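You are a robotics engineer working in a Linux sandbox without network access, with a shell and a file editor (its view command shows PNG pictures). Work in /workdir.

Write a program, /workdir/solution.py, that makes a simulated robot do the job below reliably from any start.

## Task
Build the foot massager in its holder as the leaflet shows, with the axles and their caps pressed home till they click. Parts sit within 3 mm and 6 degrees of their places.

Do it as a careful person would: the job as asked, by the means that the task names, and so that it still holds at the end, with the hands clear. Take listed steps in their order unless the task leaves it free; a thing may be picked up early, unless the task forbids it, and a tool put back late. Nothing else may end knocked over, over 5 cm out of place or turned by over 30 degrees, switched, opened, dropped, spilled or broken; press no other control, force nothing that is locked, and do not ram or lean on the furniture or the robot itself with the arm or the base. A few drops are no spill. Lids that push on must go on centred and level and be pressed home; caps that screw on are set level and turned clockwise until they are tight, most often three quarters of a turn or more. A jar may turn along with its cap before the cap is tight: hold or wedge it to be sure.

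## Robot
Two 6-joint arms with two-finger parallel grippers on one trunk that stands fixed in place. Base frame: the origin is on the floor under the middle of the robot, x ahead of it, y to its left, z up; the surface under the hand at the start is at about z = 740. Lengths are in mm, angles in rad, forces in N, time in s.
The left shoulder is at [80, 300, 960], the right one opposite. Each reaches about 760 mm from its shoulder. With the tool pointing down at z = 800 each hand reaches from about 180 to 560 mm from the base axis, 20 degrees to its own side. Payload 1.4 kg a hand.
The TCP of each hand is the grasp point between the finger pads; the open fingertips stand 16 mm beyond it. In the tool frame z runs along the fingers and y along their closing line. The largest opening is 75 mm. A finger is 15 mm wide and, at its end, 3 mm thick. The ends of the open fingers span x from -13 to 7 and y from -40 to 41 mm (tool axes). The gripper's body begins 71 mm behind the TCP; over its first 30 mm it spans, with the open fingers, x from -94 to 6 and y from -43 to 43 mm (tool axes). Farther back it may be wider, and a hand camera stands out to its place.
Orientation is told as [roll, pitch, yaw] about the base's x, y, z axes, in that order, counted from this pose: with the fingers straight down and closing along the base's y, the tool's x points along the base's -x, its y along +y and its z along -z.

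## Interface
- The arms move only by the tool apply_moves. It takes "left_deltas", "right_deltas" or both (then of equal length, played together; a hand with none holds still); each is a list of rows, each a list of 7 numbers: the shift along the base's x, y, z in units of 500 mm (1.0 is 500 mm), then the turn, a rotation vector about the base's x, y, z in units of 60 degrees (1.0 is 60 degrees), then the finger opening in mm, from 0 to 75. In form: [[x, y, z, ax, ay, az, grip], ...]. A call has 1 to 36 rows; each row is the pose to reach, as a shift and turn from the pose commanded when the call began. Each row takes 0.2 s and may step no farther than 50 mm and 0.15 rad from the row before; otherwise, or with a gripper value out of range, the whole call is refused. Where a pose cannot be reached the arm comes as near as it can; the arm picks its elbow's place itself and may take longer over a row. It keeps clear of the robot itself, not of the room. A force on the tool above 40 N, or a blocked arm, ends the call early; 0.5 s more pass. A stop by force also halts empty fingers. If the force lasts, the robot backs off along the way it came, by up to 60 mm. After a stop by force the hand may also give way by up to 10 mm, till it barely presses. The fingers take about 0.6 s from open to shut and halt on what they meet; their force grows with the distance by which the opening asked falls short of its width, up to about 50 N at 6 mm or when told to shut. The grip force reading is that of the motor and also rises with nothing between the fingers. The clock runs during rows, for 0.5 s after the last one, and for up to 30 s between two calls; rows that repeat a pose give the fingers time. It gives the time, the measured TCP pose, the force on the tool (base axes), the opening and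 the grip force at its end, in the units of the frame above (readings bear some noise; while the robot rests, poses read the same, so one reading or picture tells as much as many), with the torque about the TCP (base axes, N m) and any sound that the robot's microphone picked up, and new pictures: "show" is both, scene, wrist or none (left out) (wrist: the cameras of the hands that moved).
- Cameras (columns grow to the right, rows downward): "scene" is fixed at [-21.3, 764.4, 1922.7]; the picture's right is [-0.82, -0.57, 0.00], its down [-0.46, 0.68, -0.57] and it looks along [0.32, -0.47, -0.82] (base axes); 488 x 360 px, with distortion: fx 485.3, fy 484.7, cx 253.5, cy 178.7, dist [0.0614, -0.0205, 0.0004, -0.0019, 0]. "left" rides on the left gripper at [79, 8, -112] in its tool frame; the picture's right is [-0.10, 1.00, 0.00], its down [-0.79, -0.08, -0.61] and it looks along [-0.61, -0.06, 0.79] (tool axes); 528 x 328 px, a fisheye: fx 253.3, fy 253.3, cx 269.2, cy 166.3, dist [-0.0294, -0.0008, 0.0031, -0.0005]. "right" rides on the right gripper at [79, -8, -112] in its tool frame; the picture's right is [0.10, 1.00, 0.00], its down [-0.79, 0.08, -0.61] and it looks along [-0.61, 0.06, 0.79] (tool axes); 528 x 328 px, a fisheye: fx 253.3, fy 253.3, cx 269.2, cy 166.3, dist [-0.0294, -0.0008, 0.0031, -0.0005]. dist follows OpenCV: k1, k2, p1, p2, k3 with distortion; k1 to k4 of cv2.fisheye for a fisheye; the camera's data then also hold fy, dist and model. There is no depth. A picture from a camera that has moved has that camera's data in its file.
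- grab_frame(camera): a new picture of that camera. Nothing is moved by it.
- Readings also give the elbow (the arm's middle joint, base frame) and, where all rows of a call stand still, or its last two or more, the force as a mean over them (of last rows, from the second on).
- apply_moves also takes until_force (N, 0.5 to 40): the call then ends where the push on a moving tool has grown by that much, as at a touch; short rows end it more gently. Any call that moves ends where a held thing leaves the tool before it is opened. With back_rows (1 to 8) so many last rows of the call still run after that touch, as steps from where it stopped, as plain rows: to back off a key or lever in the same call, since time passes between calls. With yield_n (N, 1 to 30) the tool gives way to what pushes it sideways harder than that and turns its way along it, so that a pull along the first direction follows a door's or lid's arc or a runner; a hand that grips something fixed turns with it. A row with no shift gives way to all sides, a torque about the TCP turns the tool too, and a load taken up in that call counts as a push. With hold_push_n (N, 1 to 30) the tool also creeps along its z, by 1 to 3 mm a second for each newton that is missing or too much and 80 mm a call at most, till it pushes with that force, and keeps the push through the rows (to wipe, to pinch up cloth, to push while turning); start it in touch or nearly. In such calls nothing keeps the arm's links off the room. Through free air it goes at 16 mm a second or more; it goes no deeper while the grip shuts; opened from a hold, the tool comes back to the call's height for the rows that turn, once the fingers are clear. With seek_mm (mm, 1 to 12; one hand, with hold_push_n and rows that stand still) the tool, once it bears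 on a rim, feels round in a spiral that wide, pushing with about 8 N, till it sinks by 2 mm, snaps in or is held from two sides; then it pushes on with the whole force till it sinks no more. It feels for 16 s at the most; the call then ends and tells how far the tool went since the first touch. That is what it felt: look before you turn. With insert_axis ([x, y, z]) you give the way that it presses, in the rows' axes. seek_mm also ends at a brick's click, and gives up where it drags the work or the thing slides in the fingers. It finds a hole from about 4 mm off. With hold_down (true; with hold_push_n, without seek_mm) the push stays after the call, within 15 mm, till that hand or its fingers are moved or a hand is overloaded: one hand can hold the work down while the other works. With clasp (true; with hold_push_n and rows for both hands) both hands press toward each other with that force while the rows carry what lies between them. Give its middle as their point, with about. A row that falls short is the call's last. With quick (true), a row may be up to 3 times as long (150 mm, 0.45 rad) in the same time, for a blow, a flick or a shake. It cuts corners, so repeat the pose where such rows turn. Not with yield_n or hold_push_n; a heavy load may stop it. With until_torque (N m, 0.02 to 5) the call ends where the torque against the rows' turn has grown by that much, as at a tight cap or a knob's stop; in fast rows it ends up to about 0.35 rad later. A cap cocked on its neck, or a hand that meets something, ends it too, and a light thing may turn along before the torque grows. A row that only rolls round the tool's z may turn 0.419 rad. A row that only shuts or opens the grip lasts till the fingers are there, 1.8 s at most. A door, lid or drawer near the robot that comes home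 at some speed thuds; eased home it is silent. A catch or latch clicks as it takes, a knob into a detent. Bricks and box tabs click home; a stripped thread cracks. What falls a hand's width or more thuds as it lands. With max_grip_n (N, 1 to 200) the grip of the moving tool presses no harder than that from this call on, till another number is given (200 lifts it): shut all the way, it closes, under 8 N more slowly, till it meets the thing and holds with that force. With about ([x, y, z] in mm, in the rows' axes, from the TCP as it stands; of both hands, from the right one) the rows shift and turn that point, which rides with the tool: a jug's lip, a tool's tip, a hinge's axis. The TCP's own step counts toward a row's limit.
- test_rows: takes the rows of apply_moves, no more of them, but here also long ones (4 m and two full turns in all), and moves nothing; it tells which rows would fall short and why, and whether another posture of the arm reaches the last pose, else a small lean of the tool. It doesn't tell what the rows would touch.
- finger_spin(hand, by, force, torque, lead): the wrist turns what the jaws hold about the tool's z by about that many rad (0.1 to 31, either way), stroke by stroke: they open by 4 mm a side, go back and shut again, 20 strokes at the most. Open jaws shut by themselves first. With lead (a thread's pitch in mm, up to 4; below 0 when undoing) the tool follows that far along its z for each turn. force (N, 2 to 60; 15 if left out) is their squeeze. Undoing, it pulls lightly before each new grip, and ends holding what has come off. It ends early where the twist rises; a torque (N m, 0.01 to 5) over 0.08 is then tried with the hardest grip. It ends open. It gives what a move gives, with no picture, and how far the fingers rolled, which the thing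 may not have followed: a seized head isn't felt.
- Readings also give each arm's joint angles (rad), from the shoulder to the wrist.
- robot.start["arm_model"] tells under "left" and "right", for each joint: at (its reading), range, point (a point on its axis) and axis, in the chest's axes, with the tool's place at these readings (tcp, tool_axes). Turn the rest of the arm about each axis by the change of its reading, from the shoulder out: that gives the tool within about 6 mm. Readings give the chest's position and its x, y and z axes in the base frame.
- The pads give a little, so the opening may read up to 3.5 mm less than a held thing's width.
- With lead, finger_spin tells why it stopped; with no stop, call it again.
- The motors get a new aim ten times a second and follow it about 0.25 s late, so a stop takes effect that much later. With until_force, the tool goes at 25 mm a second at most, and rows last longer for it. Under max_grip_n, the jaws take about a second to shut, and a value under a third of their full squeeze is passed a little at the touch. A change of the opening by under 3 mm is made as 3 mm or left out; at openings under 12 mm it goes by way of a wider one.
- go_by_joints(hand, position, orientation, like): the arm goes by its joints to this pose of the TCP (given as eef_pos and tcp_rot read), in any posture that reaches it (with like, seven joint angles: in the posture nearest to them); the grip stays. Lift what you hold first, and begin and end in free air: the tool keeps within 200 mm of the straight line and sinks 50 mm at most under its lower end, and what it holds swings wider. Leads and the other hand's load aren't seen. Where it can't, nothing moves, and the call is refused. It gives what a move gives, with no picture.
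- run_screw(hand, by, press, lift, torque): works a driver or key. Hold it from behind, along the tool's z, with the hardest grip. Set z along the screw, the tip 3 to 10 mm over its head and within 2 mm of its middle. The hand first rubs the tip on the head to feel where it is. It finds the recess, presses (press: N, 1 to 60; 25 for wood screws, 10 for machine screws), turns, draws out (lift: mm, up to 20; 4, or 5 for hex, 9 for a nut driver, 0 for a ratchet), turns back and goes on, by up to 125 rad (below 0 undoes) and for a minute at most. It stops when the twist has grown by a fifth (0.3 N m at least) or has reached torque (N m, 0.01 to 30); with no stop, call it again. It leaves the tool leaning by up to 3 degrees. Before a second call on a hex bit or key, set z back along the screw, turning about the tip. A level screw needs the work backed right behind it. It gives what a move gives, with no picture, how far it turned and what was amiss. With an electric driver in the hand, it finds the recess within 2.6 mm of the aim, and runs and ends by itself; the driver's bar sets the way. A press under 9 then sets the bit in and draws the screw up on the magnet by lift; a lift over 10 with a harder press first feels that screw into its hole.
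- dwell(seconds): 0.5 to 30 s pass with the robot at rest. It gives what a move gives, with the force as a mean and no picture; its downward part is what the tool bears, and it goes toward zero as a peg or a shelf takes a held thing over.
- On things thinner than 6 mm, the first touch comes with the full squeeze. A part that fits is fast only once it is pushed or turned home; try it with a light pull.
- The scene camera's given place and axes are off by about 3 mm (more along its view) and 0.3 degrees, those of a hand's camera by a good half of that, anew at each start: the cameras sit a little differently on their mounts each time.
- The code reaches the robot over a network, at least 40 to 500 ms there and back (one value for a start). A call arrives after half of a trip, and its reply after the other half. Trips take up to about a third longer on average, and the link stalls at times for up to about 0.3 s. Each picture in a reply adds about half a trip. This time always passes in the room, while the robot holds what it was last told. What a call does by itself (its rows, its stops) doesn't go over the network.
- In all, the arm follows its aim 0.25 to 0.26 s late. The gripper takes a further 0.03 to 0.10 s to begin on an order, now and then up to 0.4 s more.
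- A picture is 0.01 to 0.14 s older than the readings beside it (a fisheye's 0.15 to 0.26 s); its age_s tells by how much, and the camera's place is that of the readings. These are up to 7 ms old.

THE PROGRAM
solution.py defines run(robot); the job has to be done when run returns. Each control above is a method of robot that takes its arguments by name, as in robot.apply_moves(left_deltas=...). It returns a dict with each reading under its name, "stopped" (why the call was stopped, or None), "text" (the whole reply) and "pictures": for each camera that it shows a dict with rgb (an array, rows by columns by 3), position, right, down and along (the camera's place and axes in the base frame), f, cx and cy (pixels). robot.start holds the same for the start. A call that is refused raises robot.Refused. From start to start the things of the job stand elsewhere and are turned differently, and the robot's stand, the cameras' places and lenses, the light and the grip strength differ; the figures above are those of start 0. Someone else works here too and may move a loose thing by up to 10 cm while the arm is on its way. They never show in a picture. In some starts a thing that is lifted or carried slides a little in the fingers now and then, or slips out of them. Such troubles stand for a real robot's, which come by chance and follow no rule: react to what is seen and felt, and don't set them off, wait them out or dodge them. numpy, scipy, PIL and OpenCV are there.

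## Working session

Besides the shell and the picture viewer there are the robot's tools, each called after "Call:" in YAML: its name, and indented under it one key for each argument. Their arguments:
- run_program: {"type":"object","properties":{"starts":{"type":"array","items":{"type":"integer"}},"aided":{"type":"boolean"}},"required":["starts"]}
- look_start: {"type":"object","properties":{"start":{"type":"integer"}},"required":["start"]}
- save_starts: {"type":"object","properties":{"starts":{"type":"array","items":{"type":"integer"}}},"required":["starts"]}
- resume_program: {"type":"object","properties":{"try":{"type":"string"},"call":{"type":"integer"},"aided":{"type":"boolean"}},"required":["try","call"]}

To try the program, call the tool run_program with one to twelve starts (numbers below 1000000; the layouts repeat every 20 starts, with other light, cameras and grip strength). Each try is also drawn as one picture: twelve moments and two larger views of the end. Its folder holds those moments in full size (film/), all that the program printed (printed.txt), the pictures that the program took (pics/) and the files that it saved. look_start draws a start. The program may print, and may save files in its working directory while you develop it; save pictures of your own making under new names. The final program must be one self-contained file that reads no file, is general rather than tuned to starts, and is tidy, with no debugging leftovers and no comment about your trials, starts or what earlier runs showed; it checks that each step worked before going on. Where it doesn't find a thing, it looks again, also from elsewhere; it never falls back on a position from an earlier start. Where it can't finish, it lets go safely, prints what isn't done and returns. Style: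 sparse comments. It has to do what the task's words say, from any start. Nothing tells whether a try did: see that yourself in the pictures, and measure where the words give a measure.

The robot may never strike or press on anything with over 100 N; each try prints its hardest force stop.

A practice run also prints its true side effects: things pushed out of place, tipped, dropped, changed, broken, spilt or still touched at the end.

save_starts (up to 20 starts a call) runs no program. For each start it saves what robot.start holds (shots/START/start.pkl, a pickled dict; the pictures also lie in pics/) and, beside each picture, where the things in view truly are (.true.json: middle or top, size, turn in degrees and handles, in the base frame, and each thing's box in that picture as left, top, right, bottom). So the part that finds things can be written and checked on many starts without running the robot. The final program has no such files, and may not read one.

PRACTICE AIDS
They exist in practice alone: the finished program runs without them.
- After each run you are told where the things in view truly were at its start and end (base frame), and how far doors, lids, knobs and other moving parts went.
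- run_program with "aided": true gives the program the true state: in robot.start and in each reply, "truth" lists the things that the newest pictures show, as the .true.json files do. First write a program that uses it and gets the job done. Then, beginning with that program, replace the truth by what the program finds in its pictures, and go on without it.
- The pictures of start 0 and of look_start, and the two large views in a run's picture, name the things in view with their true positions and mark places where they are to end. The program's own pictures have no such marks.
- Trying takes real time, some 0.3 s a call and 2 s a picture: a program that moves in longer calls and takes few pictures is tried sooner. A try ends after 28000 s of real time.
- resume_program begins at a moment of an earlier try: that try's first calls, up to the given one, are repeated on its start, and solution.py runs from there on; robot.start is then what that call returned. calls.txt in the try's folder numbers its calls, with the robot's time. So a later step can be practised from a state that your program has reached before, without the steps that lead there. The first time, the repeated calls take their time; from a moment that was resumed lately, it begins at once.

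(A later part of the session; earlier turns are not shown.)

```bash
cd /workdir && cat src/50_map.py
```

```text
SIGHTED = [60, 60, 0.15, 0.002, 0.002, 0.2]


def lever(arm):
    """Carries a step (shift, turn) of a body over to a point of it that lies arm away."""
    out = np.eye(6)
    out[:3, 3:] = np.cross(arm, np.eye(3))
    return out


def search(score, covariance, first=3000):
    """The step with the best score, by rounds of ever narrower draws."""
    draw = np.random.default_rng(1)
    root = np.linalg.cholesky(covariance + 1e-12 * np.eye(len(covariance)))
    steps = np.zeros((1, len(root)))
    for count, scale in ((first, 1.2), (600, 0.35), (400, 0.18), (300, 0.09), (200, 0.05)):
        tries = steps[draw.integers(len(steps), size=count)] + scale * draw.normal(size=(count, len(root)))
        steps = np.vstack([steps, tries])
        worth = score(steps @ root.T) - 0.004 * norm(steps) ** 2
        steps = steps[np.argsort(-worth)[:12]]
    return root @ steps[0], worth.max()


class Thing:
    """A rigid body whose pose is kept relative to its parent: the room, another thing or a hand."""

    def __init__(self, kind, local, parent=None):
        self.kind, self.local, self.parent = kind, local, parent
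        self.index, self.shade, self.support, self.clash = None, 0.0, 0.0, 0.0
        self.seen, self.shown, self.strikes, self.tries = 0, 0, 0, 0
        self.fallen, self.examined = False, False

    @property
    def frame(self):
        return self.parent.frame @ self.local if self.parent else self.local

    @property
    def place(self):
        return self.frame[:3, 3]

    @property
    def gainsaid(self):
        """Whether the last pictures showed the cloth in its place; a glossy face may mirror some."""
        return self.clash > (0.5 if self.support > 0.6 else 0.2)

    def hulls(self):
        frame = self.frame
        return [carry(frame, hull) for hull in self.kind.hulls]

    def nudge(self, step):
        self.local = bump(self.local, step)

    def slope(self, size):
        rows = np.eye(size)[self.index]
        if self.parent:
            base = self.parent.frame
            rows = np.kron(np.eye(2), base[:3, :3]) @ rows + lever(self.place - base[:3, 3]) @ self.parent.slope(size)
        return rows


class Map:
    """The things, the scene camera and the faults of the arms, estimated together from outlines in pictures."""

    def __init__(self):
        self.bodies, self.things, self.arms, self.doubt = [], [], [], np.zeros((0, 0))
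        self.racked, self.stand_heading, self.lost = [-1, 0, 1], 0.0, []

    def add(self, body, spread):
        body.index = len(self.doubt) + np.arange(len(spread))
        self.doubt = np.pad(self.doubt, (0, len(spread)))
        self.loosen(body, spread)
        self.bodies.append(body)
        if getattr(body, "kind", None):
            self.things.append(body)
        return body

    def remove(self, thing):
        children = [other for other in self.things if other.parent is thing]
        if thing.kind is STAND:
            self.racked, self.stand_heading = self.slots(thing), heading(thing.frame)
        for child in children:
            self.remove(child)
        keep = np.setdiff1d(np.arange(len(self.doubt)), thing.index)
        self.doubt = self.doubt[np.ix_(keep, keep)]
        self.bodies.remove(thing)
        self.things.remove(thing)
        for body in self.bodies:
            body.index = np.searchsorted(keep, body.index)

    def clear(self):
        while self.things:
            self.remove(self.things[0])

    def slots(self, stand):
        return [round(axle.local[0, 3] / STAND_PITCH) for axle in self.things if axle.parent is stand]

    def rack(self, stand, slot):
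        return self.add(Thing(AXLE, pose([slot * STAND_PITCH, 0, 8]), stand), [0.7, 0.7, 0.2, 0.015, 0.015, 0])

    def lose(self, part):
        """Takes a part off the map that may now lie anywhere and any way up."""
        self.remove(part)
        self.lost.append(part.kind)

    def loosen(self, body, spread):
        """Adds doubt about a body: a spread for each of its numbers, or rows of numbers that vary together."""
        modes = np.diag(spread) if np.ndim(spread) == 1 else spread
        self.doubt[np.ix_(body.index, body.index)] += modes.T @ modes

    def fade(self, index, share):
        self.doubt[index] *= share
        self.doubt[:, index] *= share

    def put(self, thing, parent, local, spread):
        thing.parent, thing.local = parent, local
        self.fade(thing.index, 0)
        self.loosen(thing, spread)

    def hand_over(self, thing, parent):
        size, frame = len(self.doubt), thing.frame
        before = thing.slope(size)
        thing.parent, thing.local = parent, inverse(parent.frame) @ frame if parent else frame
        after = thing.slope(size)
        own = after[:, thing.index].copy()
        after[:, thing.index] = 0
        change = np.eye(size)
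        change[thing.index] = own.T @ (before - after)
        self.doubt = change @ self.doubt @ change.T

    def of(self, family):
        return [thing for thing in self.things if thing.kind.family == family]

    def relative(self, body, other):
        """How the pose of body as seen from other depends on the estimate."""
        size = len(self.doubt)
        return body.slope(size) - lever(body.frame[:3, 3] - other.frame[:3, 3]) @ other.slope(size)

    def nudge(self, step):
        for body in self.bodies:
            body.nudge(step[body.index])

    def stage(self, view):
        """Draws what the view should show: how many bodies cover each pixel, and where the robot hides them."""
        view.frame = view.mount.frame @ view.offset
        view.things = [thing for thing in self.things if view.covers(thing.hulls()[0])]
        view.crowd, view.robot = np.zeros(view.shape, np.uint8), view.shelf()
        for thing in view.things:
            for hull in thing.hulls() if thing.kind is not LEAFLET else ():
                layer = np.zeros(view.shape, np.uint8)
                view.paint(layer, hull, 1)
                view.crowd += layer
        for arm in self.arms:
            for hull in arm.hulls(arm is view.mount):
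                if view.covers(hull):
                    view.paint(view.robot, hull, 1, grow=2)

    def contour(self, view, thing):
        """The open points of the thing's outline and holes with their outward directions, in space and in pixels."""
        frame, held = thing.frame, thing.parent is view.mount
        parts = [(hull, thing.kind.colour) for hull in thing.hulls()]
        if unit(view.eye - thing.place) @ frame[:3, 2] > 0.35:
            parts += [(carry(frame, hole), "hole") for hole in thing.kind.holes]
        for hull, look in parts:
            points, outward = outline(hull, view.eye, (1.5 if look == "hole" else 3.0) / view.focal[0])
            pixels = view.project(points)
            normals = unit(view.project(points + 0.1 * outward) - pixels)
            inner, outer = pixels - 2 * normals, pixels + 2.5 * normals
            clear = view.pick(view.valid, inner) & view.pick(view.valid, outer) > 0
            clear &= held | (view.pick(view.robot, pixels) == 0)
            if look == "hole":
                clear &= held | (view.pick(view.crowd, pixels) <= len(thing.kind.hulls))
                clear &= np.ptp(pixels, axis=0).max() > 6
            else:
                clear &= (view.pick(view.crowd, outer) == 0) & (view.pick(view.crowd, inner) <= 1)
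            if clear.sum() > 3:
                yield look, points[clear], outward[clear], pixels[clear], normals[clear]

    def vagueness(self, mount):
        """How the pose of a camera's mount beside the holder depends on the estimate, and its covariance."""
        holders = self.of("holder")
        rows = self.relative(mount, holders[0]) if holders else mount.slope(len(self.doubt))
        return rows, rows @ self.doubt @ rows.T

    def probes(self, view, things):
        """Points just inside and just outside the open outlines, more of them where these bend."""
        pairs = [np.zeros((2, 0, 3))]
        for thing in things:
            margin = min(0.02 * norm(thing.place - view.eye), thing.kind.block[1] / 2)
            for look, points, outward, _, normals in self.contour(view, thing):
                way = np.cumsum(0.1 + np.minimum(norm(normals - np.roll(normals, 1, 0)), 0.8))
                some = np.searchsorted(way, np.linspace(0, way[-1], max(int(way[-1] / 0.6), 12)))
                if look in ("wood", "red"):
                    pairs.append([points[some] + side * margin * outward[some] for side in (-1, 1)])
        return np.concatenate(pairs, 1)

    def register(self, views, body, spread):
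        """Searches for a hand or a thing that is too far off for outlines to be traced; gives rows and their step."""
        hand, tests = body in self.arms, []
        for view in views:
            self.stage(view)
            image = view.wood.astype(np.float32) - view.blue - view.white
            things = [thing for thing in view.things
                      if (view.mount is body and thing.parent not in self.arms if hand else thing is body)]
            if things and not hand:
                own = np.zeros(view.shape, np.uint8)
                view.paint(own, body.hulls()[0], 1)
                image = 2 * view.red - np.abs(image) if body.kind is CAP else image * (view.crowd <= own)
            pairs = self.probes(view, things)
            pairs = pairs[:, np.any(view.pick(image, view.project(pairs)) != 0, 0)]
            if pairs.shape[1] > 4:
                image = cv2.GaussianBlur(image.astype(np.float32), (0, 0), 2.5)
                tests.append((view, image, pairs[:, ::pairs.shape[1] // 150 + 1]))

        def score(steps):
            moved = (body.frame @ inverse(bump(body.frame, steps)) if hand
                     else body.parent.frame @ bump(body.local, steps) @ inverse(body.frame))
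            worth = 0
            for view, image, pairs in tests:
                within, beside = (view.pick(image, view.project(carry(moved, points))) for points in pairs)
                worth += (np.minimum(within, 0) + np.maximum(within, 0) * np.maximum(-beside, 0) * 2).mean(1)
            return worth

        if not tests:
            return None
        rows = self.vagueness(body)[0] if hand else np.eye(len(self.doubt))[body.index]
        before = self.doubt.copy()
        self.loosen(body, spread)
        step, worth = search(score, rows @ self.doubt @ rows.T)
        if worth > score(np.zeros((1, 6)))[0] + 0.35:
            return rows, step
        self.doubt = before

    def trace(self, view, thing, doubt, slack):
        """The offsets of the thing's edges in the view from where they are expected, and their slopes."""
        rows = self.relative(thing, view.mount)
        vague = rows @ doubt @ rows.T
        slopes, offsets, count = [], [], 0
        for look, points, outward, pixels, normals in self.contour(view, thing):
            pull = outward * norm(view.project(points + 0.1 * outward) - pixels)[:, None] * 10
            slope = np.c_[pull, np.cross(points - thing.place, pull)]
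            reach = min(2.5 * np.sqrt(np.einsum("ni,ij,nj->n", slope, vague, slope).mean()) + slack, 14)
            offset, found = view.edges(pixels, normals, reach if thing.seen else min(reach, slack + 2), look)
            slopes.append(np.c_[slope, np.eye(2)[int(look == "hole")] + 0 * pixels][found])
            offsets.append(offset[found])
            count += len(found)
        return (rows, np.vstack(slopes), np.concatenate(offsets), count) if count else None

    def fit(self, views, only=None, astray=()):
        """Fits the estimate to the views; astray names bodies that may be far off, each with how far."""
        def gain(doubt, rows):
            return doubt @ rows.T @ inverse(rows @ doubt @ rows.T + np.diag(np.repeat([0.04, 1e-6], 3)))

        size = len(self.doubt)
        total, leads = np.zeros(size), []
        for rows, step in filter(None, (self.register(views, body, spread) for body, spread in astray)):
            step = gain(self.doubt, rows) @ step
            self.nudge(step)
            total += step
            leads.append(rows)
        prior = doubt = self.doubt
        for rows in leads:
            doubt = doubt - 0.9 * gain(doubt, rows) @ rows @ doubt
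        for slack in (3.0, 3.0, 2.2, 1.8):
            traces = []
            for view in views:
                self.stage(view)
                traces += [(view, thing, self.trace(view, thing, doubt, slack))
                           for thing in view.things if not only or thing in only]
            traces = [(view, thing, *found) for view, thing, found in traces if found]
            step = np.zeros(size)
            for scale in (2 * slack, slack, slack / 2, slack / 3):
                info, pull = np.zeros((size, size)), np.zeros(size)
                for view, thing, rows, slope, offset, _ in traces:
                    if len(offset) < 4:
                        continue
                    weight = 4 / (1 + ((offset - slope[:, :6] @ (rows @ step)) / scale) ** 2) ** 2
                    a, b = slope.T * weight @ slope, slope.T * weight @ offset
                    pixel = norm(thing.place - view.eye) / view.focal[0]
                    shift = np.hypot(0.12, 0.2 * pixel)
                    flaws = np.r_[np.full(3, shift), np.full(3, shift / max(thing.kind.block)), 0.4, 0.5]
                    share = np.eye(8) - a @ inverse(a + np.diag(flaws ** -2.0))
                    used = np.flatnonzero(rows.any(0))
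                    info[np.ix_(used, used)] += rows[:, used].T @ (share @ a)[:6, :6] @ rows[:, used]
                    pull += rows.T @ (share @ b)[:6]
                doubt = np.linalg.solve(np.eye(size) + prior @ info, prior)
                step = doubt @ (pull + info @ total) - total
            self.nudge(step)
            total += step
        self.doubt = (doubt + doubt.T) / 2
        for thing in only or self.things:
            thing.support, thing.clash, thing.shown = 0.0, 0.0, 0
        for view, thing, rows, slope, offset, count in traces:
            close = np.sum(np.abs(offset - slope[:, :6] @ (rows @ step)) < 1.3)
            thing.support, thing.shown = max(thing.support, close / max(count, 12)), max(thing.shown, count)
        for view in views:
            self.stage(view)
            for thing in view.things:
                if not only or thing in only:
                    self.judge(view, thing)

    @staticmethod
    def bare(view, thing, margin):
        """The share of the thing's outline, taken margin pixels inside, at which the view shows the table cloth."""
        hull = thing.hulls()[0]
        if not view.covers(hull):
            return None
        points, outward = outline(hull, view.eye, 3.0 / view.focal[0])
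        pixel = norm(thing.place - view.eye) / view.focal[0]
        inner = view.project(points - min(max(margin * pixel, thing.kind.grooves), thing.kind.block[1]) * outward)
        clear = view.pick(view.valid, inner) > 0
        if thing.parent is not view.mount:
            clear &= view.pick(view.robot, inner) == 0
        return view.pick(view.blue, inner[clear]).mean() if clear.sum() >= max(6, 0.3 * len(clear)) else None

    @staticmethod
    def vacant(view, thing):
        """Whether the view lacks the thing's outline and shows cloth or paper in much of its place."""
        hull = thing.hulls()[0]
        inner = view.project(hull.mean(0) + 0.75 * (outline(hull, view.eye, 0.01)[0] - hull.mean(0)))
        return thing.support < 0.25 and view.pick(view.blue | view.white & ~view.wood, inner).mean() > 0.4

    def judge(self, view, thing):
        """Notes how far the picture gainsays the thing, and whether it is of light or dark wood."""
        bare = self.bare(view, thing, 2.5)
        if bare is None:
            return
        thing.clash = max(thing.clash, bare)
        thing.seen += thing.support > 0.4
        from_above = not thing.parent and not thing.fallen and unit(view.eye - thing.place)[2] > 0.6
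        if thing.kind.family in SHADES and from_above and bare < 0.15:
            points, outward = outline(thing.hulls()[0], view.eye, 2.0 / view.focal[0])
            top = thing.hulls()[0].mean(0)
            top[2] = 2 * top[2] - TABLE
            face = top + (points - top) * [0.55, 0.55, 0]
            inner, outer = view.project(face), view.project(points + 12 * outward)
            clear = (view.pick(view.blue | ~view.valid, inner, 1) == 0) & (view.pick(view.robot, inner) == 0)
            own = inner[clear & (view.pick(view.crowd, inner) == 1)]
            cloth = view.pick(view.light, outer)[view.pick(view.blue, outer) > 0]
            if len(own) > 5 and len(cloth) > 5:
                red, green, blue = (np.percentile(view.pick(plane, own), 60) for plane in cv2.split(view.rgb))
                hue = (green - blue) / max(red - blue, 5)
                light = np.log(((red + green + blue) / 3 + 1) ** 2 / np.percentile(cloth, 70) / view.cloth)
                thing.shade += np.clip((hue - 0.52) / 0.1 + (light - 0.15) / 0.8, -1.5, 1.5)
                thing.kind = SHADES[thing.kind.family][int(thing.shade > 0)]

    @staticmethod
    def fringe(view, thing):
        """The share of the thing's outline that borders on wood which nothing accounts for."""
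        points, outward = outline(thing.hulls()[0], view.eye, 2.0 / view.focal[0])
        outer = view.project(points + 3.5 * norm(thing.place - view.eye) / view.focal[0] * outward)
        return np.mean(view.pick(view.wood & (cv2.dilate(view.crowd, np.ones((3, 3))) == 0) & (view.robot == 0), outer))

    def prune(self, view):
        """Drops parts that prove to be pieces of something bigger, as a stand seems to be while it is half hidden."""
        self.stage(view)
        for thing in sorted(view.things, key=lambda thing: -thing.kind.block[0]):
            if thing.kind.family in SHADES and not (thing.parent or thing.fallen) and self.fringe(view, thing) > 0.25:
                self.remove(thing)
                self.stage(view)

    def detect(self, view):
        """Adds what lies on the table in the view and is not known yet."""
        self.stage(view)
        added, sightings = [], sorted(self.sightings(view), key=lambda sighting: -sighting[0])
        for _, kind, frame in sightings:
            if kind is STAND and np.cos(heading(frame) - self.stand_heading) < 0:
                frame = frame @ standing(0, 0, np.pi, 0)
            thing = Thing(kind, frame)
            middle = kind.hulls[0].mean(0)
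            core = carry(frame, middle + (kind.hulls[0][::3] - middle) * [[[0.2]], [[0.5]], [[0.8]]]).reshape(-1, 3)
            if (len(self.of(kind.family)) >= STOCK[kind.family] + SURPLUS * (kind not in FITTINGS)
                    or np.mean(view.pick(view.crowd | view.robot * (kind is not HOLDER), view.project(core)) > 0) > 0.5
                    or any(block_distance(carry(inverse(other.frame), core), other.kind.block).min() < 0
                           for other in self.things if other.parent not in self.arms)
                    or (self.bare(view, thing, 5) or 0) > 0.5):
                continue
            added.append(self.add(thing, SIGHTED))
            for slot in self.racked if kind is STAND else ():
                self.rack(thing, slot)
            self.stage(view)
        if added:
            self.fit([view], [thing for thing in self.things if thing in added or thing.parent in added])
        for thing in added:
            lost = [kind for kind in self.lost if kind.family == thing.kind.family]
            if lost:
                thing.kind, thing.fallen = thing.kind if thing.kind in lost else lost[0], True
            if lost and thing.kind.family in ("roller", "cap"):
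                self.rethink(view, thing, [frame for _, kind, frame in sightings if kind.family == thing.kind.family])
            if thing.support < 0.3 or self.fringe(view, thing) > 0.25:
                self.remove(thing)
            elif lost:
                self.lost.remove(thing.kind)

    def rethink(self, view, part, rivals):
        """A stubby part has much the same outline any way up; the closest fit, with its hole, tells how it lies."""
        def trial(frame):
            self.put(part, None, frame, SIGHTED)
            self.fit([view], [part])
            return part.support, part.frame

        middle, ends = part.kind.height / 2 * UP, end_for_end(part.kind)
        rivals = [frame if part.kind is CAP or (view.eye - frame[:3, 3]) @ frame[:3, 2] > 0 else frame @ ends
                  for frame in rivals if norm(carry(frame, middle) - carry(part.frame, middle)) < 15]
        trial(max(map(trial, [part.frame, *rivals[:12]]), key=lambda result: result[0])[1])

    def restock(self, view):
        """Looks for a lost axle in the stand, into which it may have fallen back."""
        for stand, slot in itertools.product(self.of("stand"), (-1, 0, 1)):
            if AXLE in self.lost and slot not in self.slots(stand):
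                axle = self.rack(stand, slot)
                self.fit([view], [axle])
                if axle.support > 0.45 and not axle.gainsaid:
                    self.lost.remove(AXLE)
                else:
                    self.remove(axle)

    def sightings(self, view):
        patterns = [(kind, rests) for kind, rests in UPRIGHT if not (kind in FITTINGS and self.of(kind.family))]
        patterns += [(kind, rests) for kind, rests in TOPPLED if kind.family in {lost.family for lost in self.lost}]
        known = cv2.dilate(view.crowd, np.ones((3, 3), np.uint8))
        for leaflet in self.of("leaflet"):
            view.paint(known, leaflet.hulls()[0], 1)
        for colour, own in (("wood", view.wood & ~view.red), ("red", view.red)):
            free = (cv2.dilate(own.astype(np.uint8), np.ones((3, 3), np.uint8)) > 0) & ~view.blue & (known == 0)
            patches = cv2.morphologyEx(free.astype(np.uint8), cv2.MORPH_OPEN, np.ones((3, 3)))
            count, labels = cv2.connectedComponents(patches)
            for label in range(1, count):
                pixels = np.argwhere(labels == label)[:, ::-1]
                spots = view.on_plane(pixels, TABLE + 12)
                near = (spots[:, 0] > 140) & (spots[:, 0] < 760) & (np.abs(spots[:, 1]) < 760)
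                near &= unit(view.eye - spots)[:, 2] > 0.45
                for kind, rests in patterns if near.sum() > 8 else ():
                    if kind.colour == colour:
                        yield from self.match(view, kind, rests, pixels[near], spots[near].mean(0), free)

    @staticmethod
    def match(view, kind, rests, pixels, spot, free):
        """Slides the outline of the kind, in each of its resting poses, over a patch of pixels."""
        middle, bonus = kind.hulls[0].mean(0), 0.5 * (kind.block[0] > 50) + 0.1 * (kind is HOLDER)
        for rest in rests:
            centre = carry(rest, middle)
            frame = shifted(rest, np.r_[spot[:2] - centre[:2], TABLE])
            points, outward = outline(carry(frame, kind.hulls[0]), view.eye, 0.004)
            rim = view.project(points)
            area = cv2.contourArea(rim.astype(np.float32))
            if len(pixels) < 0.2 * area:
                return
            some = np.linspace(0, len(rim), 32, endpoint=False).astype(int)
            normals = unit(view.project(points + 0.1 * outward) - rim)[some]
            rim = rim[some] - view.project(carry(frame, middle))
            margin = min(max(1.6, 0.08 * np.sqrt(area)), 0.2 * norm(rim).min() + 1)
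            tries = pixels[(pixels % max(int(margin / 1.4), 1) == 0).all(1)]
            rings = rim - margin * normals, rim + margin * normals, rim / 2
            inner, outer, core = (tries[:, None] + ring for ring in rings)
            worth = (view.pick(free, inner) * (0.35 + 0.65 * view.pick(view.blue, outer)) - 0.3 * view.pick(free, outer)
                     - view.pick(view.blue, inner) - view.pick(view.blue, core)).mean(1)
            while len(worth) and worth.max() > 0.5:
                best = tries[worth.argmax()]
                at = view.on_plane(best, TABLE + centre[2])
                yield worth.max() + bonus, kind, shifted(rest, np.r_[at[:2] - centre[:2], TABLE])
                worth[norm(tries - best) < 0.6 * np.sqrt(area)] = 0

    def find_leaflet(self, view, holder):
        """Looks behind the holder for the white foot and sides of the leaflet on the cloth."""
        foot, side = np.linspace(-200, 200, 15), np.linspace(10, 90, 5)
        inner = carry(LEAFLET_SLOPE, np.vstack([grid((7,), foot, (0,)), grid(side, (-205, 205), (0,))]))
        outer = np.vstack([grid((-8,), foot, (0,)), carry(LEAFLET_SLOPE, grid(side, (-220, 220), (0,)))])
        guess = np.array([holder.place[0] + 220, holder.place[1] + 60, 0])
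        white, blue = (cv2.GaussianBlur(mask.astype(np.float32), (0, 0), 1.2) for mask in (view.white, view.blue))

        def score(steps):
            within, beside = (view.project(carry(standing(*(guess + steps).T), points)) for points in (inner, outer))
            return (view.pick(white, within) * (0.3 + 0.7 * view.pick(blue, beside)) - view.pick(blue, within)).mean(1)

        step, worth = search(score, np.diag([25.0, 70.0, 0.09]) ** 2, 8000)
        if worth > 0.55:
            self.add(Thing(LEAFLET, standing(*(guess + step)) @ LEAFLET_SLOPE), [6, 10, 0.5, 0.002, 0.01, 0.02])
```

```bash
cd /workdir && sed -n 1,330p src/90_job.py
```

```text
# Slacks and spreads: three shifts in mm and three turns in rad.
ROUGH = np.array([2.5, 2.5, 2.5, 0.04, 0.04, 0.04])
FINE = np.array([0.8, 0.8, 3.0, 0.02, 0.02, 0.15])
PLUMB = np.array([1.4, 1.4, 4.0, 0.1, 0.1, 0.2])
DRAWN = np.array([3.0, 3.0, 4.0, 0.012, 0.012, 0.1])
BOARD = np.array([1, 1, 1, 1, 1, 0.1])
SEATED = np.array([0.6, 0.6, 1.2, 0.006, 0.006, 0.005])
STUCK = np.array([1.5, 1.5, 3.0, 0.02, 0.03, 0.01])
SLIDE = np.array([1.5, 0.2, 1.5, 0.01, 0.04, 0.01])
PATIENCE = 40
# The room above the table that the axles or the leaflet may take up.
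TALL_THINGS = (pose([560, 0, TABLE]), (340, 760, 1, 0, 240))


class Job(Rig):
    def __init__(self, robot):
        super().__init__(robot)
        self.plan, self.failures, self.slips, self.sought = Planner(self), 0, 0, 0
        self.steps = [[Seat(kind, k - len(kinds) // 2, height) for k, kind in enumerate(kinds)]
                      for kinds, height in STEPS]
        self.seats = [seat for step in self.steps for seat in step]

    @property
    def clicked(self):
        return "snap" in self.sounds or "click" in self.sounds

    def survey(self, first):
        for arm in self.arms:
            self.drive(arm, np.linspace(arm.angles, self.perch(arm, np.degrees(arm.angles[0])), 10))
        self.overview(first)
        for arm in self.arms:
            for waist, roll in ((30, 0), (25, 70), (-15, -70), (-30, 0)):
                self.drive(arm, np.linspace(arm.angles, self.perch(arm, waist, roll), 10), 40)
                self.look(arm)
        self.overview(1 - first)
        self.scour(lambda: all(len(self.map.of(family)) >= count for family, count in STOCK.items()))
        for kind in FITTINGS:
            if not self.map.of(kind.family):
                self.overview(first)
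                self.map.clear()
                raise Trouble(f"the {kind.name} is not to be seen")
        self.holder = self.map.of("holder")[0]

    def overview(self, which):
        for arm in self.arms:
            self.park(arm, self.asides(arm)[which])
        self.look(self.scene)

    def scour(self, found):
        """Looks over the table until found() holds; from well above as long as a tall thing is not on the map."""
        for which in (0, 1):
            if not found():
                self.overview(which)
        for y, x in grid((-110, 110, -330, 330, -550, 550), (280, 540)):
            if found():
                return
            unseen = [] if self.map.of("stand") and self.map.of("leaflet") else [TALL_THINGS]
            arm = self.peer(np.array([x, y, TABLE]), 430 if unseen else 330, 1.0, unseen)
            if arm:
                self.look(arm)

    def peer(self, target, distance, steepness, extra=()):
        """Aims the nearer hand's camera at a place on the table; gives that arm if it got there."""
        def worth(eyes):
            return -3 * np.abs(unit(eyes - target)[:, 2] - steepness) - 3.3 * np.abs(norm(eyes - target) / distance - 1)

        arm = self.arms[int(target[1] < 0)]
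        self.park(self.other(arm))
        return arm if self.observe(arm, target[None], worth, extra=extra) else None

    def examine(self, part):
        """Finds a fallen part anew from close by, where it shows which way up it lies."""
        arm = self.peer(part.hulls()[0].mean(0), 150 + part.kind.height / 2, 0.75)
        if arm:
            known = list(self.map.things)
            self.map.lose(part)
            self.look(arm)
            for thing in self.map.things:
                thing.examined |= thing not in known

    def loose(self, kind=None):
        """The free parts of a kind, or else all that lie on the table."""
        return [part for part in self.map.things if part.parent in (None, *self.map.of("stand"))
                and (part.kind is kind if kind else part.kind.family in ("roller", "board", "cap"))]

    def make_way(self, arm, postures):
        other = self.other(arm)
        if not self.apart(other, other.angles, [arm.balls(q, 75) for q in postures]):
            self.park(other)

    def go(self, arm, frame, *later):
        postures = arm.posture(np.array([frame, *later]))
        self.make_way(arm, postures)
        self.travel(arm, postures[0])

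    def sight(self, arm, part, kind):
        self.map.loosen(part, [1, 1, 0, 0, 0, 0.02])
        self.look(arm)
        if part not in self.map.things or part.gainsaid or part.kind is not kind:
            raise Missing(f"the {kind.name} is not where it was")

    def land(self, arm, goal):
        """Takes the open hand the last bit of its way, slowly, as the fingertips may meet the table first."""
        self.glide(arm, goal, 2.5)
        if arm.force[2] > 5:
            goal = shifted(goal, np.clip(arm.frame[2, 3] - goal[2, 3], 0, 5) * UP)
            self.ease(arm)
        self.settle(arm, goal, np.zeros(3), ROUGH)

    def take(self, arm, part, goal):
        kind, local, giver = part.kind, inverse(part.frame) @ goal, self.other(arm)
        arm.grip = OPENING[kind.family]
        part.tries += 1
        if part is giver.load:
            self.drive(arm, self.route(arm, arm.posture(approach(kind, goal))))
        else:
            self.go(arm, approach(kind, goal), goal)
        self.sight(arm, part, kind)
        if np.isinf(self.plan.strain(arm, (part.frame @ local)[None], arm.grip, 0, skip=[part])[0]):
            raise Trouble(f"something is in the way of the {kind.name}")
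        self.glide(arm, bump(arm.frame, 0.75 * gap(part.frame @ local, arm.frame)))
        self.sight(arm, part, kind)
        self.land(arm, part.frame @ local)
        self.grip(arm, 0)
        if not arm.holds(kind):
            self.grip(arm, OPENING[kind.family])
            self.glide(arm, approach(kind, arm.frame))
            raise Missing(f"the {kind.name} is not between the fingers")
        self.map.hand_over(part, arm)
        arm.load, part.tries = part, 0
        twist = np.array([0.03, 0.02, 0.03]) + abs(goal[2, 1]) * np.array([0.5, 0, 0.5])
        self.map.loosen(part, np.r_[0.7, 2, 0.7, twist * (kind is not CAP)])
        if part is giver.load:
            giver.load = None
            self.let_go(giver, kind)
        self.measure(arm)

    def fetch(self, parts, seat, now=True):
        arm, part, goal = self.plan.fetch(parts, seat, now)
        stand = part.parent
        try:
            self.take(arm, part, goal)
        except Missing:
            if stand and part.tries > 1 and part in self.map.things:
                self.lose(part)
            raise
        if stand:
            self.draw_out(arm, stand)
        else:
            self.lift(arm, 52)
        return arm

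    def draw_out(self, arm, stand):
        """A tilted axle jams and takes the stand along. The hand nods as it rises, so it sets out leaning back."""
        part, pitch = arm.load, arm.chain(arm.q)[2][1]
        start = pose(part.place, spin(-0.02 * pitch) @ turn(2, heading(part.frame))) @ inverse(part.local)
        self.map.loosen(stand, [4, 4, 0, 0, 0, 0.05])
        with contextlib.suppress(Trouble):
            self.settle(arm, start, part.local[:3, 3], DRAWN)
            self.lift(arm, 52)
        if arm.holds(AXLE) and arm.frame[2, 3] < start[2, 3] + 32:
            with contextlib.suppress(Trouble):
                self.glide(arm, start, 8)
            self.map.hand_over(part, stand)
            arm.load, part.tries = None, 1
            self.let_go(arm, AXLE)
            raise Trouble("the axle sticks in the stand")

    def supply(self, seat):
        """Gets a part for the seat into a hand."""
        self.look(self.scene)
        self.scour(lambda: self.loose(seat.kind) and (self.sought == self.slips or not self.map.lost))
        self.sought = self.slips
        for part in self.loose(seat.kind):
            if part.fallen and not part.examined and part in self.map.things:
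                self.examine(part)
        for part in self.loose(seat.kind):
            self.plan.orient(part)
        if len(self.loose(seat.kind)) == 1:
            obstacle = self.plan.obstacle(self.loose(seat.kind)[0], self.loose())
            if obstacle:
                self.set_aside(obstacle)
        return self.fetch(self.loose(seat.kind), seat)

    def seat_for(self, part):
        return [seat for seat in self.seats if seat.kind is part.kind][-1]

    def set_aside(self, part):
        self.put_down(self.fetch([part], self.seat_for(part), now=False))

    def put_down(self, arm):
        self.leave(arm, self.plan.deliver(arm, self.seat_for(arm.load), now=False)[1])

    def hand_on(self, arm, seat):
        give, take = self.plan.meeting(arm, seat)
        local = inverse(give @ arm.load.local) @ take
        self.go(arm, give)
        self.ease(arm)
        self.check(arm, [arm])
        self.take(self.other(arm), arm.load, arm.load.frame @ local)

    def lift(self, arm, height):
        lifted = raised(arm.frame, height)
        for _ in range(3):
            if lifted[2, 3] - arm.frame[2, 3] > 6:
                self.glide(arm, lifted, 10)

    def check(self, arm, eyes):
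        """Finds the load anew in the fingers, where it may have slid."""
        part = arm.load
        if arm.holds(part.kind):
            modes = lever(part.local[:3, 3]).T * np.repeat([1, part.kind is not CAP], 3)[:, None]
            self.map.loosen(part, SLIDE[:, None] * modes)
            slips = np.vstack([SLIDE[:, None] * modes / 2, 0.07 * modes[4], 7 * arm.frame[2, :3] @ modes[:3]])
            self.map.fit(self.measure(*eyes), [part], [(part, slips)])
        if not arm.holds(part.kind):
            raise Trouble(f"the {part.kind.name} has slipped out")

    def let_go(self, arm, kind):
        self.grip(arm, 2 * kind.block[1] + 16)
        self.glide(arm, approach(kind, arm.frame))

    def leave(self, arm, goal):
        part = arm.load
        spot = goal @ part.local
        self.go(arm, shifted(goal, 45 * UP), goal)
        self.check(arm, [arm])
        self.glide(arm, shifted(spot, 6 * UP) @ inverse(part.local))
        self.settle(arm, shifted(spot, -1 * UP) @ inverse(part.local), np.zeros(3), ROUGH)
        place = np.r_[part.place[:2], TABLE + part.kind.block[1] * (lean(spot) > 45)]
        self.map.put(part, None, pose(place, spot[:3, :3]), [3, 3, 0.15, 0.002, 0.002, 0.06])
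        arm.load = None
        self.let_go(arm, part.kind)
        self.look(arm)

    def framework(self):
        """The seats of the axles and boards that stand in the holder."""
        return [seat for seat in self.seats if seat.part and seat.part.parent is self.holder]

    def sway(self):
        """Allows for the axles to lean: they do so at a touch and stay so, and each board ties them closer."""
        seats, modes = self.framework(), np.zeros((len(self.map.doubt), 3))
        for seat in seats:
            rise = seat.height + AXLE_DEPTH
            modes[seat.part.index, :2] = lever(rise * UP)[:, 3:5]
            if seat.kind is AXLE:
                modes[seat.part.index[3], 2] = seat.slot
                self.map.loosen(seat.part, np.array([0, 0, 0, 0.012, 0.012, 0]) / 4 ** max(len(seats) - 3, 0))
            else:
                modes[seat.part.index[4:], 1:] = np.diag([0, -rise / PITCH])
        self.map.doubt += 0.008 ** 2 * modes @ modes.T

    def enter(self, seat):
        """Enters the part in the map at its seat; rollers and caps go with their axle."""
        if seat.kind.family in ("roller", "cap"):
            axle = self.steps[0][seat.slot + 1]
            self.map.put(seat.part, axle.part, inverse(axle.local) @ seat.local, SEATED)
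        else:
            self.map.put(seat.part, self.holder, seat.local, SEATED)

    def release(self, arm, seat):
        """Lets go of the load at its seat; a rail that is not heard to land may have stuck where it was."""
        part, held = seat.part, inverse(self.holder.frame) @ seat.part.frame
        arm.load = None
        self.enter(seat)
        self.let_go(arm, seat.kind)
        if seat.kind is RAIL and "thud" not in self.sounds:
            self.map.put(part, self.holder, held, STUCK)
            self.map.fit([self.view(arm)], [part])
            if part.support > 0.3:
                seat.done = False
            else:
                self.enter(seat)

    def offset(self, seat):
        """How far the top of a fitted part is off its place, in the holder's axes."""
        top = seat.kind.height * UP
        return carry(inverse(self.holder.frame @ seat.local) @ seat.part.frame, top) - top

    def splay(self):
        """The step that centres a board over the axles, and how far the worst tip is then off its hole."""
        tips = np.array([self.offset(axle)[:2] for axle in self.steps[0]])
        yaw = (tips[2, 1] - tips[0, 1]) / 2 / PITCH
        tips[:, 1] -= yaw * PITCH * np.array([-1, 0, 1])
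        middle = (tips.min(0) + tips.max(0)) / 2
        return np.r_[middle, 0, 0, 0, yaw], norm(tips - middle).max()

    def mouth(self, seat, plumb=False):
        """Where the underside of the part first meets what it fits on or in; with plumb, were all upright."""
        local = seat.local @ pose(seat.entry * UP)
        if seat.kind is CAP and not plumb:
            board = self.steps[-2][0]
            local[:2, 3] = carry(board.part.local @ inverse(board.local), local[:3, 3])[:2]
        elif seat.kind.family == "board" and not plumb:
            local = bump(local, self.splay()[0])
        elif seat.kind.family == "roller" and not plumb:
            local = shifted(local, self.offset(self.steps[0][seat.slot + 1]))
        return self.holder.frame @ local

    def aligned(self, arm, seat, rise, plumb=False):
        """The tool pose that holds the load on the axis of its seat, this far above the mouth."""
        mouth = self.mouth(seat, plumb)
        yaw = heading(inverse(mouth) @ arm.load.frame)
        if seat.kind.family == "board":
            yaw = np.pi * round(yaw / np.pi)
        return mouth @ standing(0, 0, yaw, rise) @ inverse(arm.load.local)

    def depth(self, arm, seat):
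        """How far the load has passed the mouth; of a board, its highest hole."""
        holes = grid((-PITCH, PITCH), (0,), (0,)) * (seat.kind.family == "board")
        return -carry(inverse(self.mouth(seat)) @ arm.load.frame, holes)[:, 2].max()

    def backdrop(self, eyes, point):
        """For each eye, how near its line of sight passes the parts that lie behind the point."""
        spots = point + unit(point - eyes)[:, None] * np.arange(40, 500, 20)[:, None]
        return np.min([block_distance(carry(inverse(thing.frame), spots), thing.kind.block).min(1)
                       for thing in self.map.things if thing.kind is not LEAFLET and thing.parent not in self.arms], 0)

    def watch(self, arm, seat, postures):
        """Brings the other camera to where it sees the mouth from the side."""
        other, target = self.other(arm), self.mouth(seat)[:3, 3]
        sight = unit((target - (arm.truly(postures[0]) @ arm.camera)[:3, 3]) * [1, 1, 0])

        def worth(eyes):
            way = unit(target - eyes)
            merit = -np.abs(norm(target - eyes) - 190) / 100 - 2 * np.abs(way @ sight) - 2 * np.abs(way[:, 2] + 0.4)
            if seat.kind is AXLE:
                merit += self.backdrop(eyes, target + 0.9 * seat.hover * UP).clip(0, 20) / 20 * (abs(way @ sight) < 0.7)
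            return merit
```

```bash
cd /workdir && sed -n 330,640p src/90_job.py
```

```text
        targets = target + grid((0,), (0,), (-30, seat.hover + 10))
        if seat.kind is RAIL:
            targets = np.vstack([targets, carry(self.mouth(seat), grid((-PITCH, PITCH), (0,), (0,)))])
        if not other.load and self.observe(other, targets, worth, [arm.balls(q, 50) for q in postures]):
            return [arm, other]
        self.make_way(arm, postures)
        return [arm]

    def swing(self, arm, seat, rise):
        """The posture from which the shoulder alone, which keeps to its arc, lowers the load into the mouth."""
        q = arm.posture(self.aligned(arm, seat, 0))
        rate = lever(arm.load.place - arm.frame[:3, 3]) @ arm.jacobian(q) @ SHOULDER
        return q + SHOULDER * rise / rate[2], rate

    def line_up(self, arm, seat, eyes):
        """Holds the load just over the mouth; after a miss, a little aside, each time another way."""
        self.sway()
        self.check(arm, eyes)
        self.drive(arm, np.linspace(arm.angles, self.swing(arm, seat, 11)[0], 8)[1:], 8)
        self.ease(arm)
        aside = turn(2, 2.4 * seat.misses)[0] * min(0.6 * seat.misses, 1.6)
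        slack = FINE * BOARD ** (seat.kind.family == "board")
        for _ in range(4):
            self.measure(*eyes)
            q, rate = self.swing(arm, seat, 7)
            if seat.kind is RAIL and self.splay()[1] > 2.1 + self.plan.whim:
                raise Trouble("the axles lean too far for the rail")
            if self.settle(arm, shifted(arm.truly(q), aside), arm.load.local[:3, 3], slack, rate) < 3:
                break

    def dip(self, arm, seat, depth):
        """Lowers the load by the shoulder alone, to this depth or until something holds it up."""
        start, first, rate = arm.q, self.depth(arm, seat), self.swing(arm, seat, 0)[1][2]
        aim, reached = start + SHOULDER * arm.drag(start), first
        for stride in (max(4.5 - first, 3), *[3 if seat.kind in PUSH else 14] * 4):
            give = (start - arm.q)[1] * rate - (reached - first)
            if reached > depth - 1 or give > (3.5 if reached < 4 or seat.kind is AXLE else 7):
                break
            aim = aim - SHOULDER * min(stride, depth - reached) / rate
            self.send(arm, arm.spaced(np.array([arm.aim, aim]), 4))
            reached = self.depth(arm, seat)
            if arm.force[2] > 4.5:
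                break

    def true_up(self, arm, seat):
        """Draws the axles upright by the load that sits on them."""
        local = arm.load.local
        point = carry(local, inverse(local)[2, 3] * UP)
        slack = PLUMB * BOARD ** (seat.kind.family == "board")
        with contextlib.suppress(Trouble):
            if self.settle(arm, self.aligned(arm, seat, -self.depth(arm, seat), plumb=True), point, slack):
                tied = seat.kind.family == "board" or len(self.framework()) > 3
                for other in self.framework():
                    if tied or other.slot == seat.slot:
                        self.enter(other)
                self.sway()

    def press(self, arm, least, most):
        """Pushes the load straight down, harder and harder, till it clicks."""
        start = arm.q.copy()
        least, most = np.minimum([least, most], arm.might(arm.q[None])[0])
        with contextlib.suppress(Trouble):
            for force in np.linspace(least, most, int((most - least) / 3.5) + 2):
                if self.clicked or arm.force[2] > 33:
                    break
                self.send(arm, arm.spaced(np.array([arm.aim, arm.pushing(start, force)]), 10), rest=2)
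        with contextlib.suppress(Trouble):
            self.send(arm, arm.spaced(np.array([arm.aim, (arm.q + start) / 2]), 15))
        return self.clicked

    def thread(self, arm, seat, eyes):
        """Rollers and boards slide home by themselves once they are well on all their axles."""
        board = seat.kind.family == "board"
        self.dip(arm, seat, max(THREAD, self.depth(arm, seat) + 10))
        if board:
            self.check(arm, eyes)
        seat.done = self.depth(arm, seat) > (12 if board else 7)
        seat.part = arm.load if seat.done else None
        if seat.done:
            self.true_up(arm, seat)

    def plant(self, arm, seat, eyes):
        """An axle that has gone in but has not clicked stays in: pulling it would lift the base board."""
        if seat.done:
            return self.true_up(arm, seat)
        if not seat.part:
            self.dip(arm, seat, 12)
            touch = self.depth(arm, seat)
            if touch > 10 or not self.press(arm, 8, 18) and self.depth(arm, seat) < touch + 2:
                arm.load.local = arm.load.local @ pose((touch - 1) * UP)
                return
        seat.part = arm.load
        seat.done = self.clicked or self.press(arm, 18, PUSH[AXLE])

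    def cap(self, arm, seat, eyes):
        """A cap is pressed with the axles upright, and they are left so."""
        if not seat.part:
            self.dip(arm, seat, 5.5)
            self.measure(*eyes)
            if self.depth(arm, seat) < 3.5:
                return
        seat.part = arm.load
        with contextlib.suppress(Trouble):
            if not seat.done:
                self.true_up(arm, seat)
                self.dip(arm, seat, 8)
                self.press(arm, 8, PUSH[CAP])
                self.sway()
                self.check(arm, eyes)
            if seat.done or self.clicked or self.depth(arm, seat) > 5:
                self.true_up(arm, seat)
            else:
                seat.part = None
        seat.done |= self.clicked

    def attach(self, arm, seat, eyes):
        self.sounds = ""
        {AXLE: self.plant, CAP: self.cap}.get(seat.kind, self.thread)(arm, seat, eyes)
        if not seat.part:
            seat.misses += 1
            self.glide(arm, self.aligned(arm, seat, seat.hover - 15), 8)

    def fit(self, arm, seat, goal):
        rises = seat.entry + np.array([[seat.hover], [-min(THREAD, seat.entry)]])
        postures = arm.posture(shifted(goal, rises * UP))
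        postures = np.vstack([postures, arm.pushing(postures[1], PUSH.get(seat.kind, 0) * np.array([[0.5], [1]]))])
        self.make_way(arm, postures[:1])
        self.travel(arm, postures[0])
        try:
            eyes = self.watch(arm, seat, postures)
            for _ in range(4):
                self.line_up(arm, seat, eyes)
                self.attach(arm, seat, eyes)
                if seat.part:
                    return
            raise Trouble(f"{seat} does not go on")
        finally:
            # What slips out over its place may fall into it; the next look will tell.
            if not arm.holds(seat.kind):
                seat.part = arm.load
            if seat.part:
                self.release(arm, seat)

    def redo(self, seat):
        """Grips a part that is already in the massager, to set it right."""
        part = seat.part
        goal, arm = self.plan.take_over(part)
        postures = arm.pushing(arm.posture(goal), PUSH.get(seat.kind, 0) * np.array([[0], [0.5], [1]]))
        self.make_way(arm, postures)
        self.sway()
        try:
            self.take(arm, part, goal)
        except Missing:
            if part.tries > 1 and not seat.done:
                self.lose(part)
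            raise
        try:
            self.attach(arm, seat, self.watch(arm, seat, postures))
        finally:
            if seat.part:
                self.release(arm, seat)

    def crooked(self, seats, limit):
        """The seat, if any, whose part leans off its place by more than the limit."""
        worst = max(seats, key=lambda seat: norm(self.offset(seat)[:2]))
        return worst if norm(self.offset(worst)[:2]) > limit else None

    def lose(self, part):
        self.map.lose(part)
        self.slips += 1
        for seat in self.seats:
            if seat.part is part:
                seat.part, seat.done = None, False

    def recover(self):
        """Notes what has slipped out of a hand, and lifts the hands clear."""
        for arm in self.arms:
            with contextlib.suppress(Trouble):
                if arm.load:
                    self.ease(arm)
            if arm.load and not arm.holds(arm.load.kind):
                self.lose(arm.load)
                arm.load = None
            with contextlib.suppress(Trouble):
                if not arm.load and arm.grip == 0:
                    self.grip(arm, min(arm.width + 16, 75))
                if arm.frame[2, 3] < TABLE + 290:
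                    self.lift(arm, 40)

    def advance(self, seat):
        """Takes the next step toward filling the seat."""
        if seat.part and seat.kind not in PUSH:
            self.inspect([seat])
        if seat.part:
            return seat.done or self.redo(seat)
        arm = next((arm for arm in self.arms if arm.load), None) or self.supply(seat)
        if arm.load.kind is not seat.kind:
            return self.put_down(arm)
        action, goal = self.plan.deliver(arm, seat)
        if action == "fit":
            self.fit(arm, seat, goal)
        elif action == "pass":
            self.hand_on(arm, seat)
        else:
            self.leave(arm, goal)

    def attempt(self, step, *arguments):
        try:
            step(*arguments)
            return True
        except Trouble as trouble:
            self.failures += 1
            if self.failures > PATIENCE:
                raise
            print(f"Trying again: {trouble}.")
            self.recover()
            return False

    def straighten(self, seats, limit):
        for _ in seats:
            if self.crooked(seats, limit):
                self.attempt(self.redo, self.crooked(seats, limit))

    def mount(self, seat):
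        self.plan.whim = 0.0
        for _ in range(12):
            if not seat.done and not self.attempt(self.advance, seat):
                self.plan.whim += 0.7
                if seat.kind is RAIL and any(arm.load for arm in self.arms):
                    self.straighten(self.steps[0], 1.5)
        if not seat.done:
            raise Trouble(f"{seat} could not be fitted")

    def clear_up(self):
        """Moves the parts that the massager would cut off."""
        for _ in range(6):
            arm = next((arm for arm in self.arms if arm.load), None)
            part = arm or next(filter(self.plan.stranded, self.loose()), None)
            if not part:
                return
            self.attempt(self.put_down if arm else self.set_aside, part)

    def inspect(self, step):
        """Looks at the parts of a step from the front, for any that has stuck on the way down."""
        middle = carry(self.holder.frame, (BASE_TOP + max(step[0].height, 0) + step[0].kind.height / 2) * UP)
        front = self.holder.frame[:3, 1] * -np.sign(self.holder.frame[0, 1])
        targets = middle + grid((0,), (-65, 65), (-20, 30))

        def worth(eyes):
            way = unit(eyes - middle)
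            return -np.abs(norm(eyes - middle) - 220) / 100 + 3 * way @ front - 2 * np.abs(way[:, 2] - 0.3)

        arm = self.arms[int(middle[1] < 0)]
        self.park(self.other(arm))
        if self.observe(arm, targets, worth):
            self.sway()
            view, = self.measure(arm)
            for seat in step if step[0].kind not in PUSH else ():
                if self.map.vacant(view, seat.part):
                    self.map.fit([view], astray=[(seat.part, np.array([1, 1, seat.entry / 2, 0.01, 0.03, 0.01]))])
                seat.done = self.offset(seat)[2] < 4
                if self.map.vacant(view, seat.part):
                    self.lose(seat.part)

    def build(self):
        if not any(self.attempt(self.survey, first) for first in (0, 1, 0)):
            raise Trouble("the table could not be mapped")
        self.clear_up()
        for step in self.steps:
            rounds = itertools.count(1)
            while not all(seat.done for seat in step):
                if next(rounds) > 4:
                    raise Trouble(f"the {step[0].kind.name} and its like do not stay in place")
                for seat in step[::-1]:
                    self.mount(seat)
                self.attempt(self.inspect, step)
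        for _ in range(2):
            if self.crooked(self.steps[-1], 2.0):
                self.attempt(self.redo, self.crooked(self.steps[-1], 2.0))
                self.attempt(self.inspect, self.steps[-1])

    def withdraw(self):
        """Sets down what a hand still holds and takes both hands out of the way."""
        for arm in self.arms * 2:
            try:
                if arm.load:
                    self.leave(arm, self.plan.unload(arm))
            except Trouble:
                self.recover()
        for arm in self.arms * 2:
            with contextlib.suppress(Trouble):
                self.park(arm)


def run(robot):
    job = Job(robot)
    try:
        job.build()
    except Trouble as trouble:
        print(f"Giving up: {trouble}.")
    job.withdraw()
    undone = [str(seat) for seat in job.seats if not seat.done]
    print("Not fitted: " + "; ".join(undone) + "." if undone else "The massager is built.")
```

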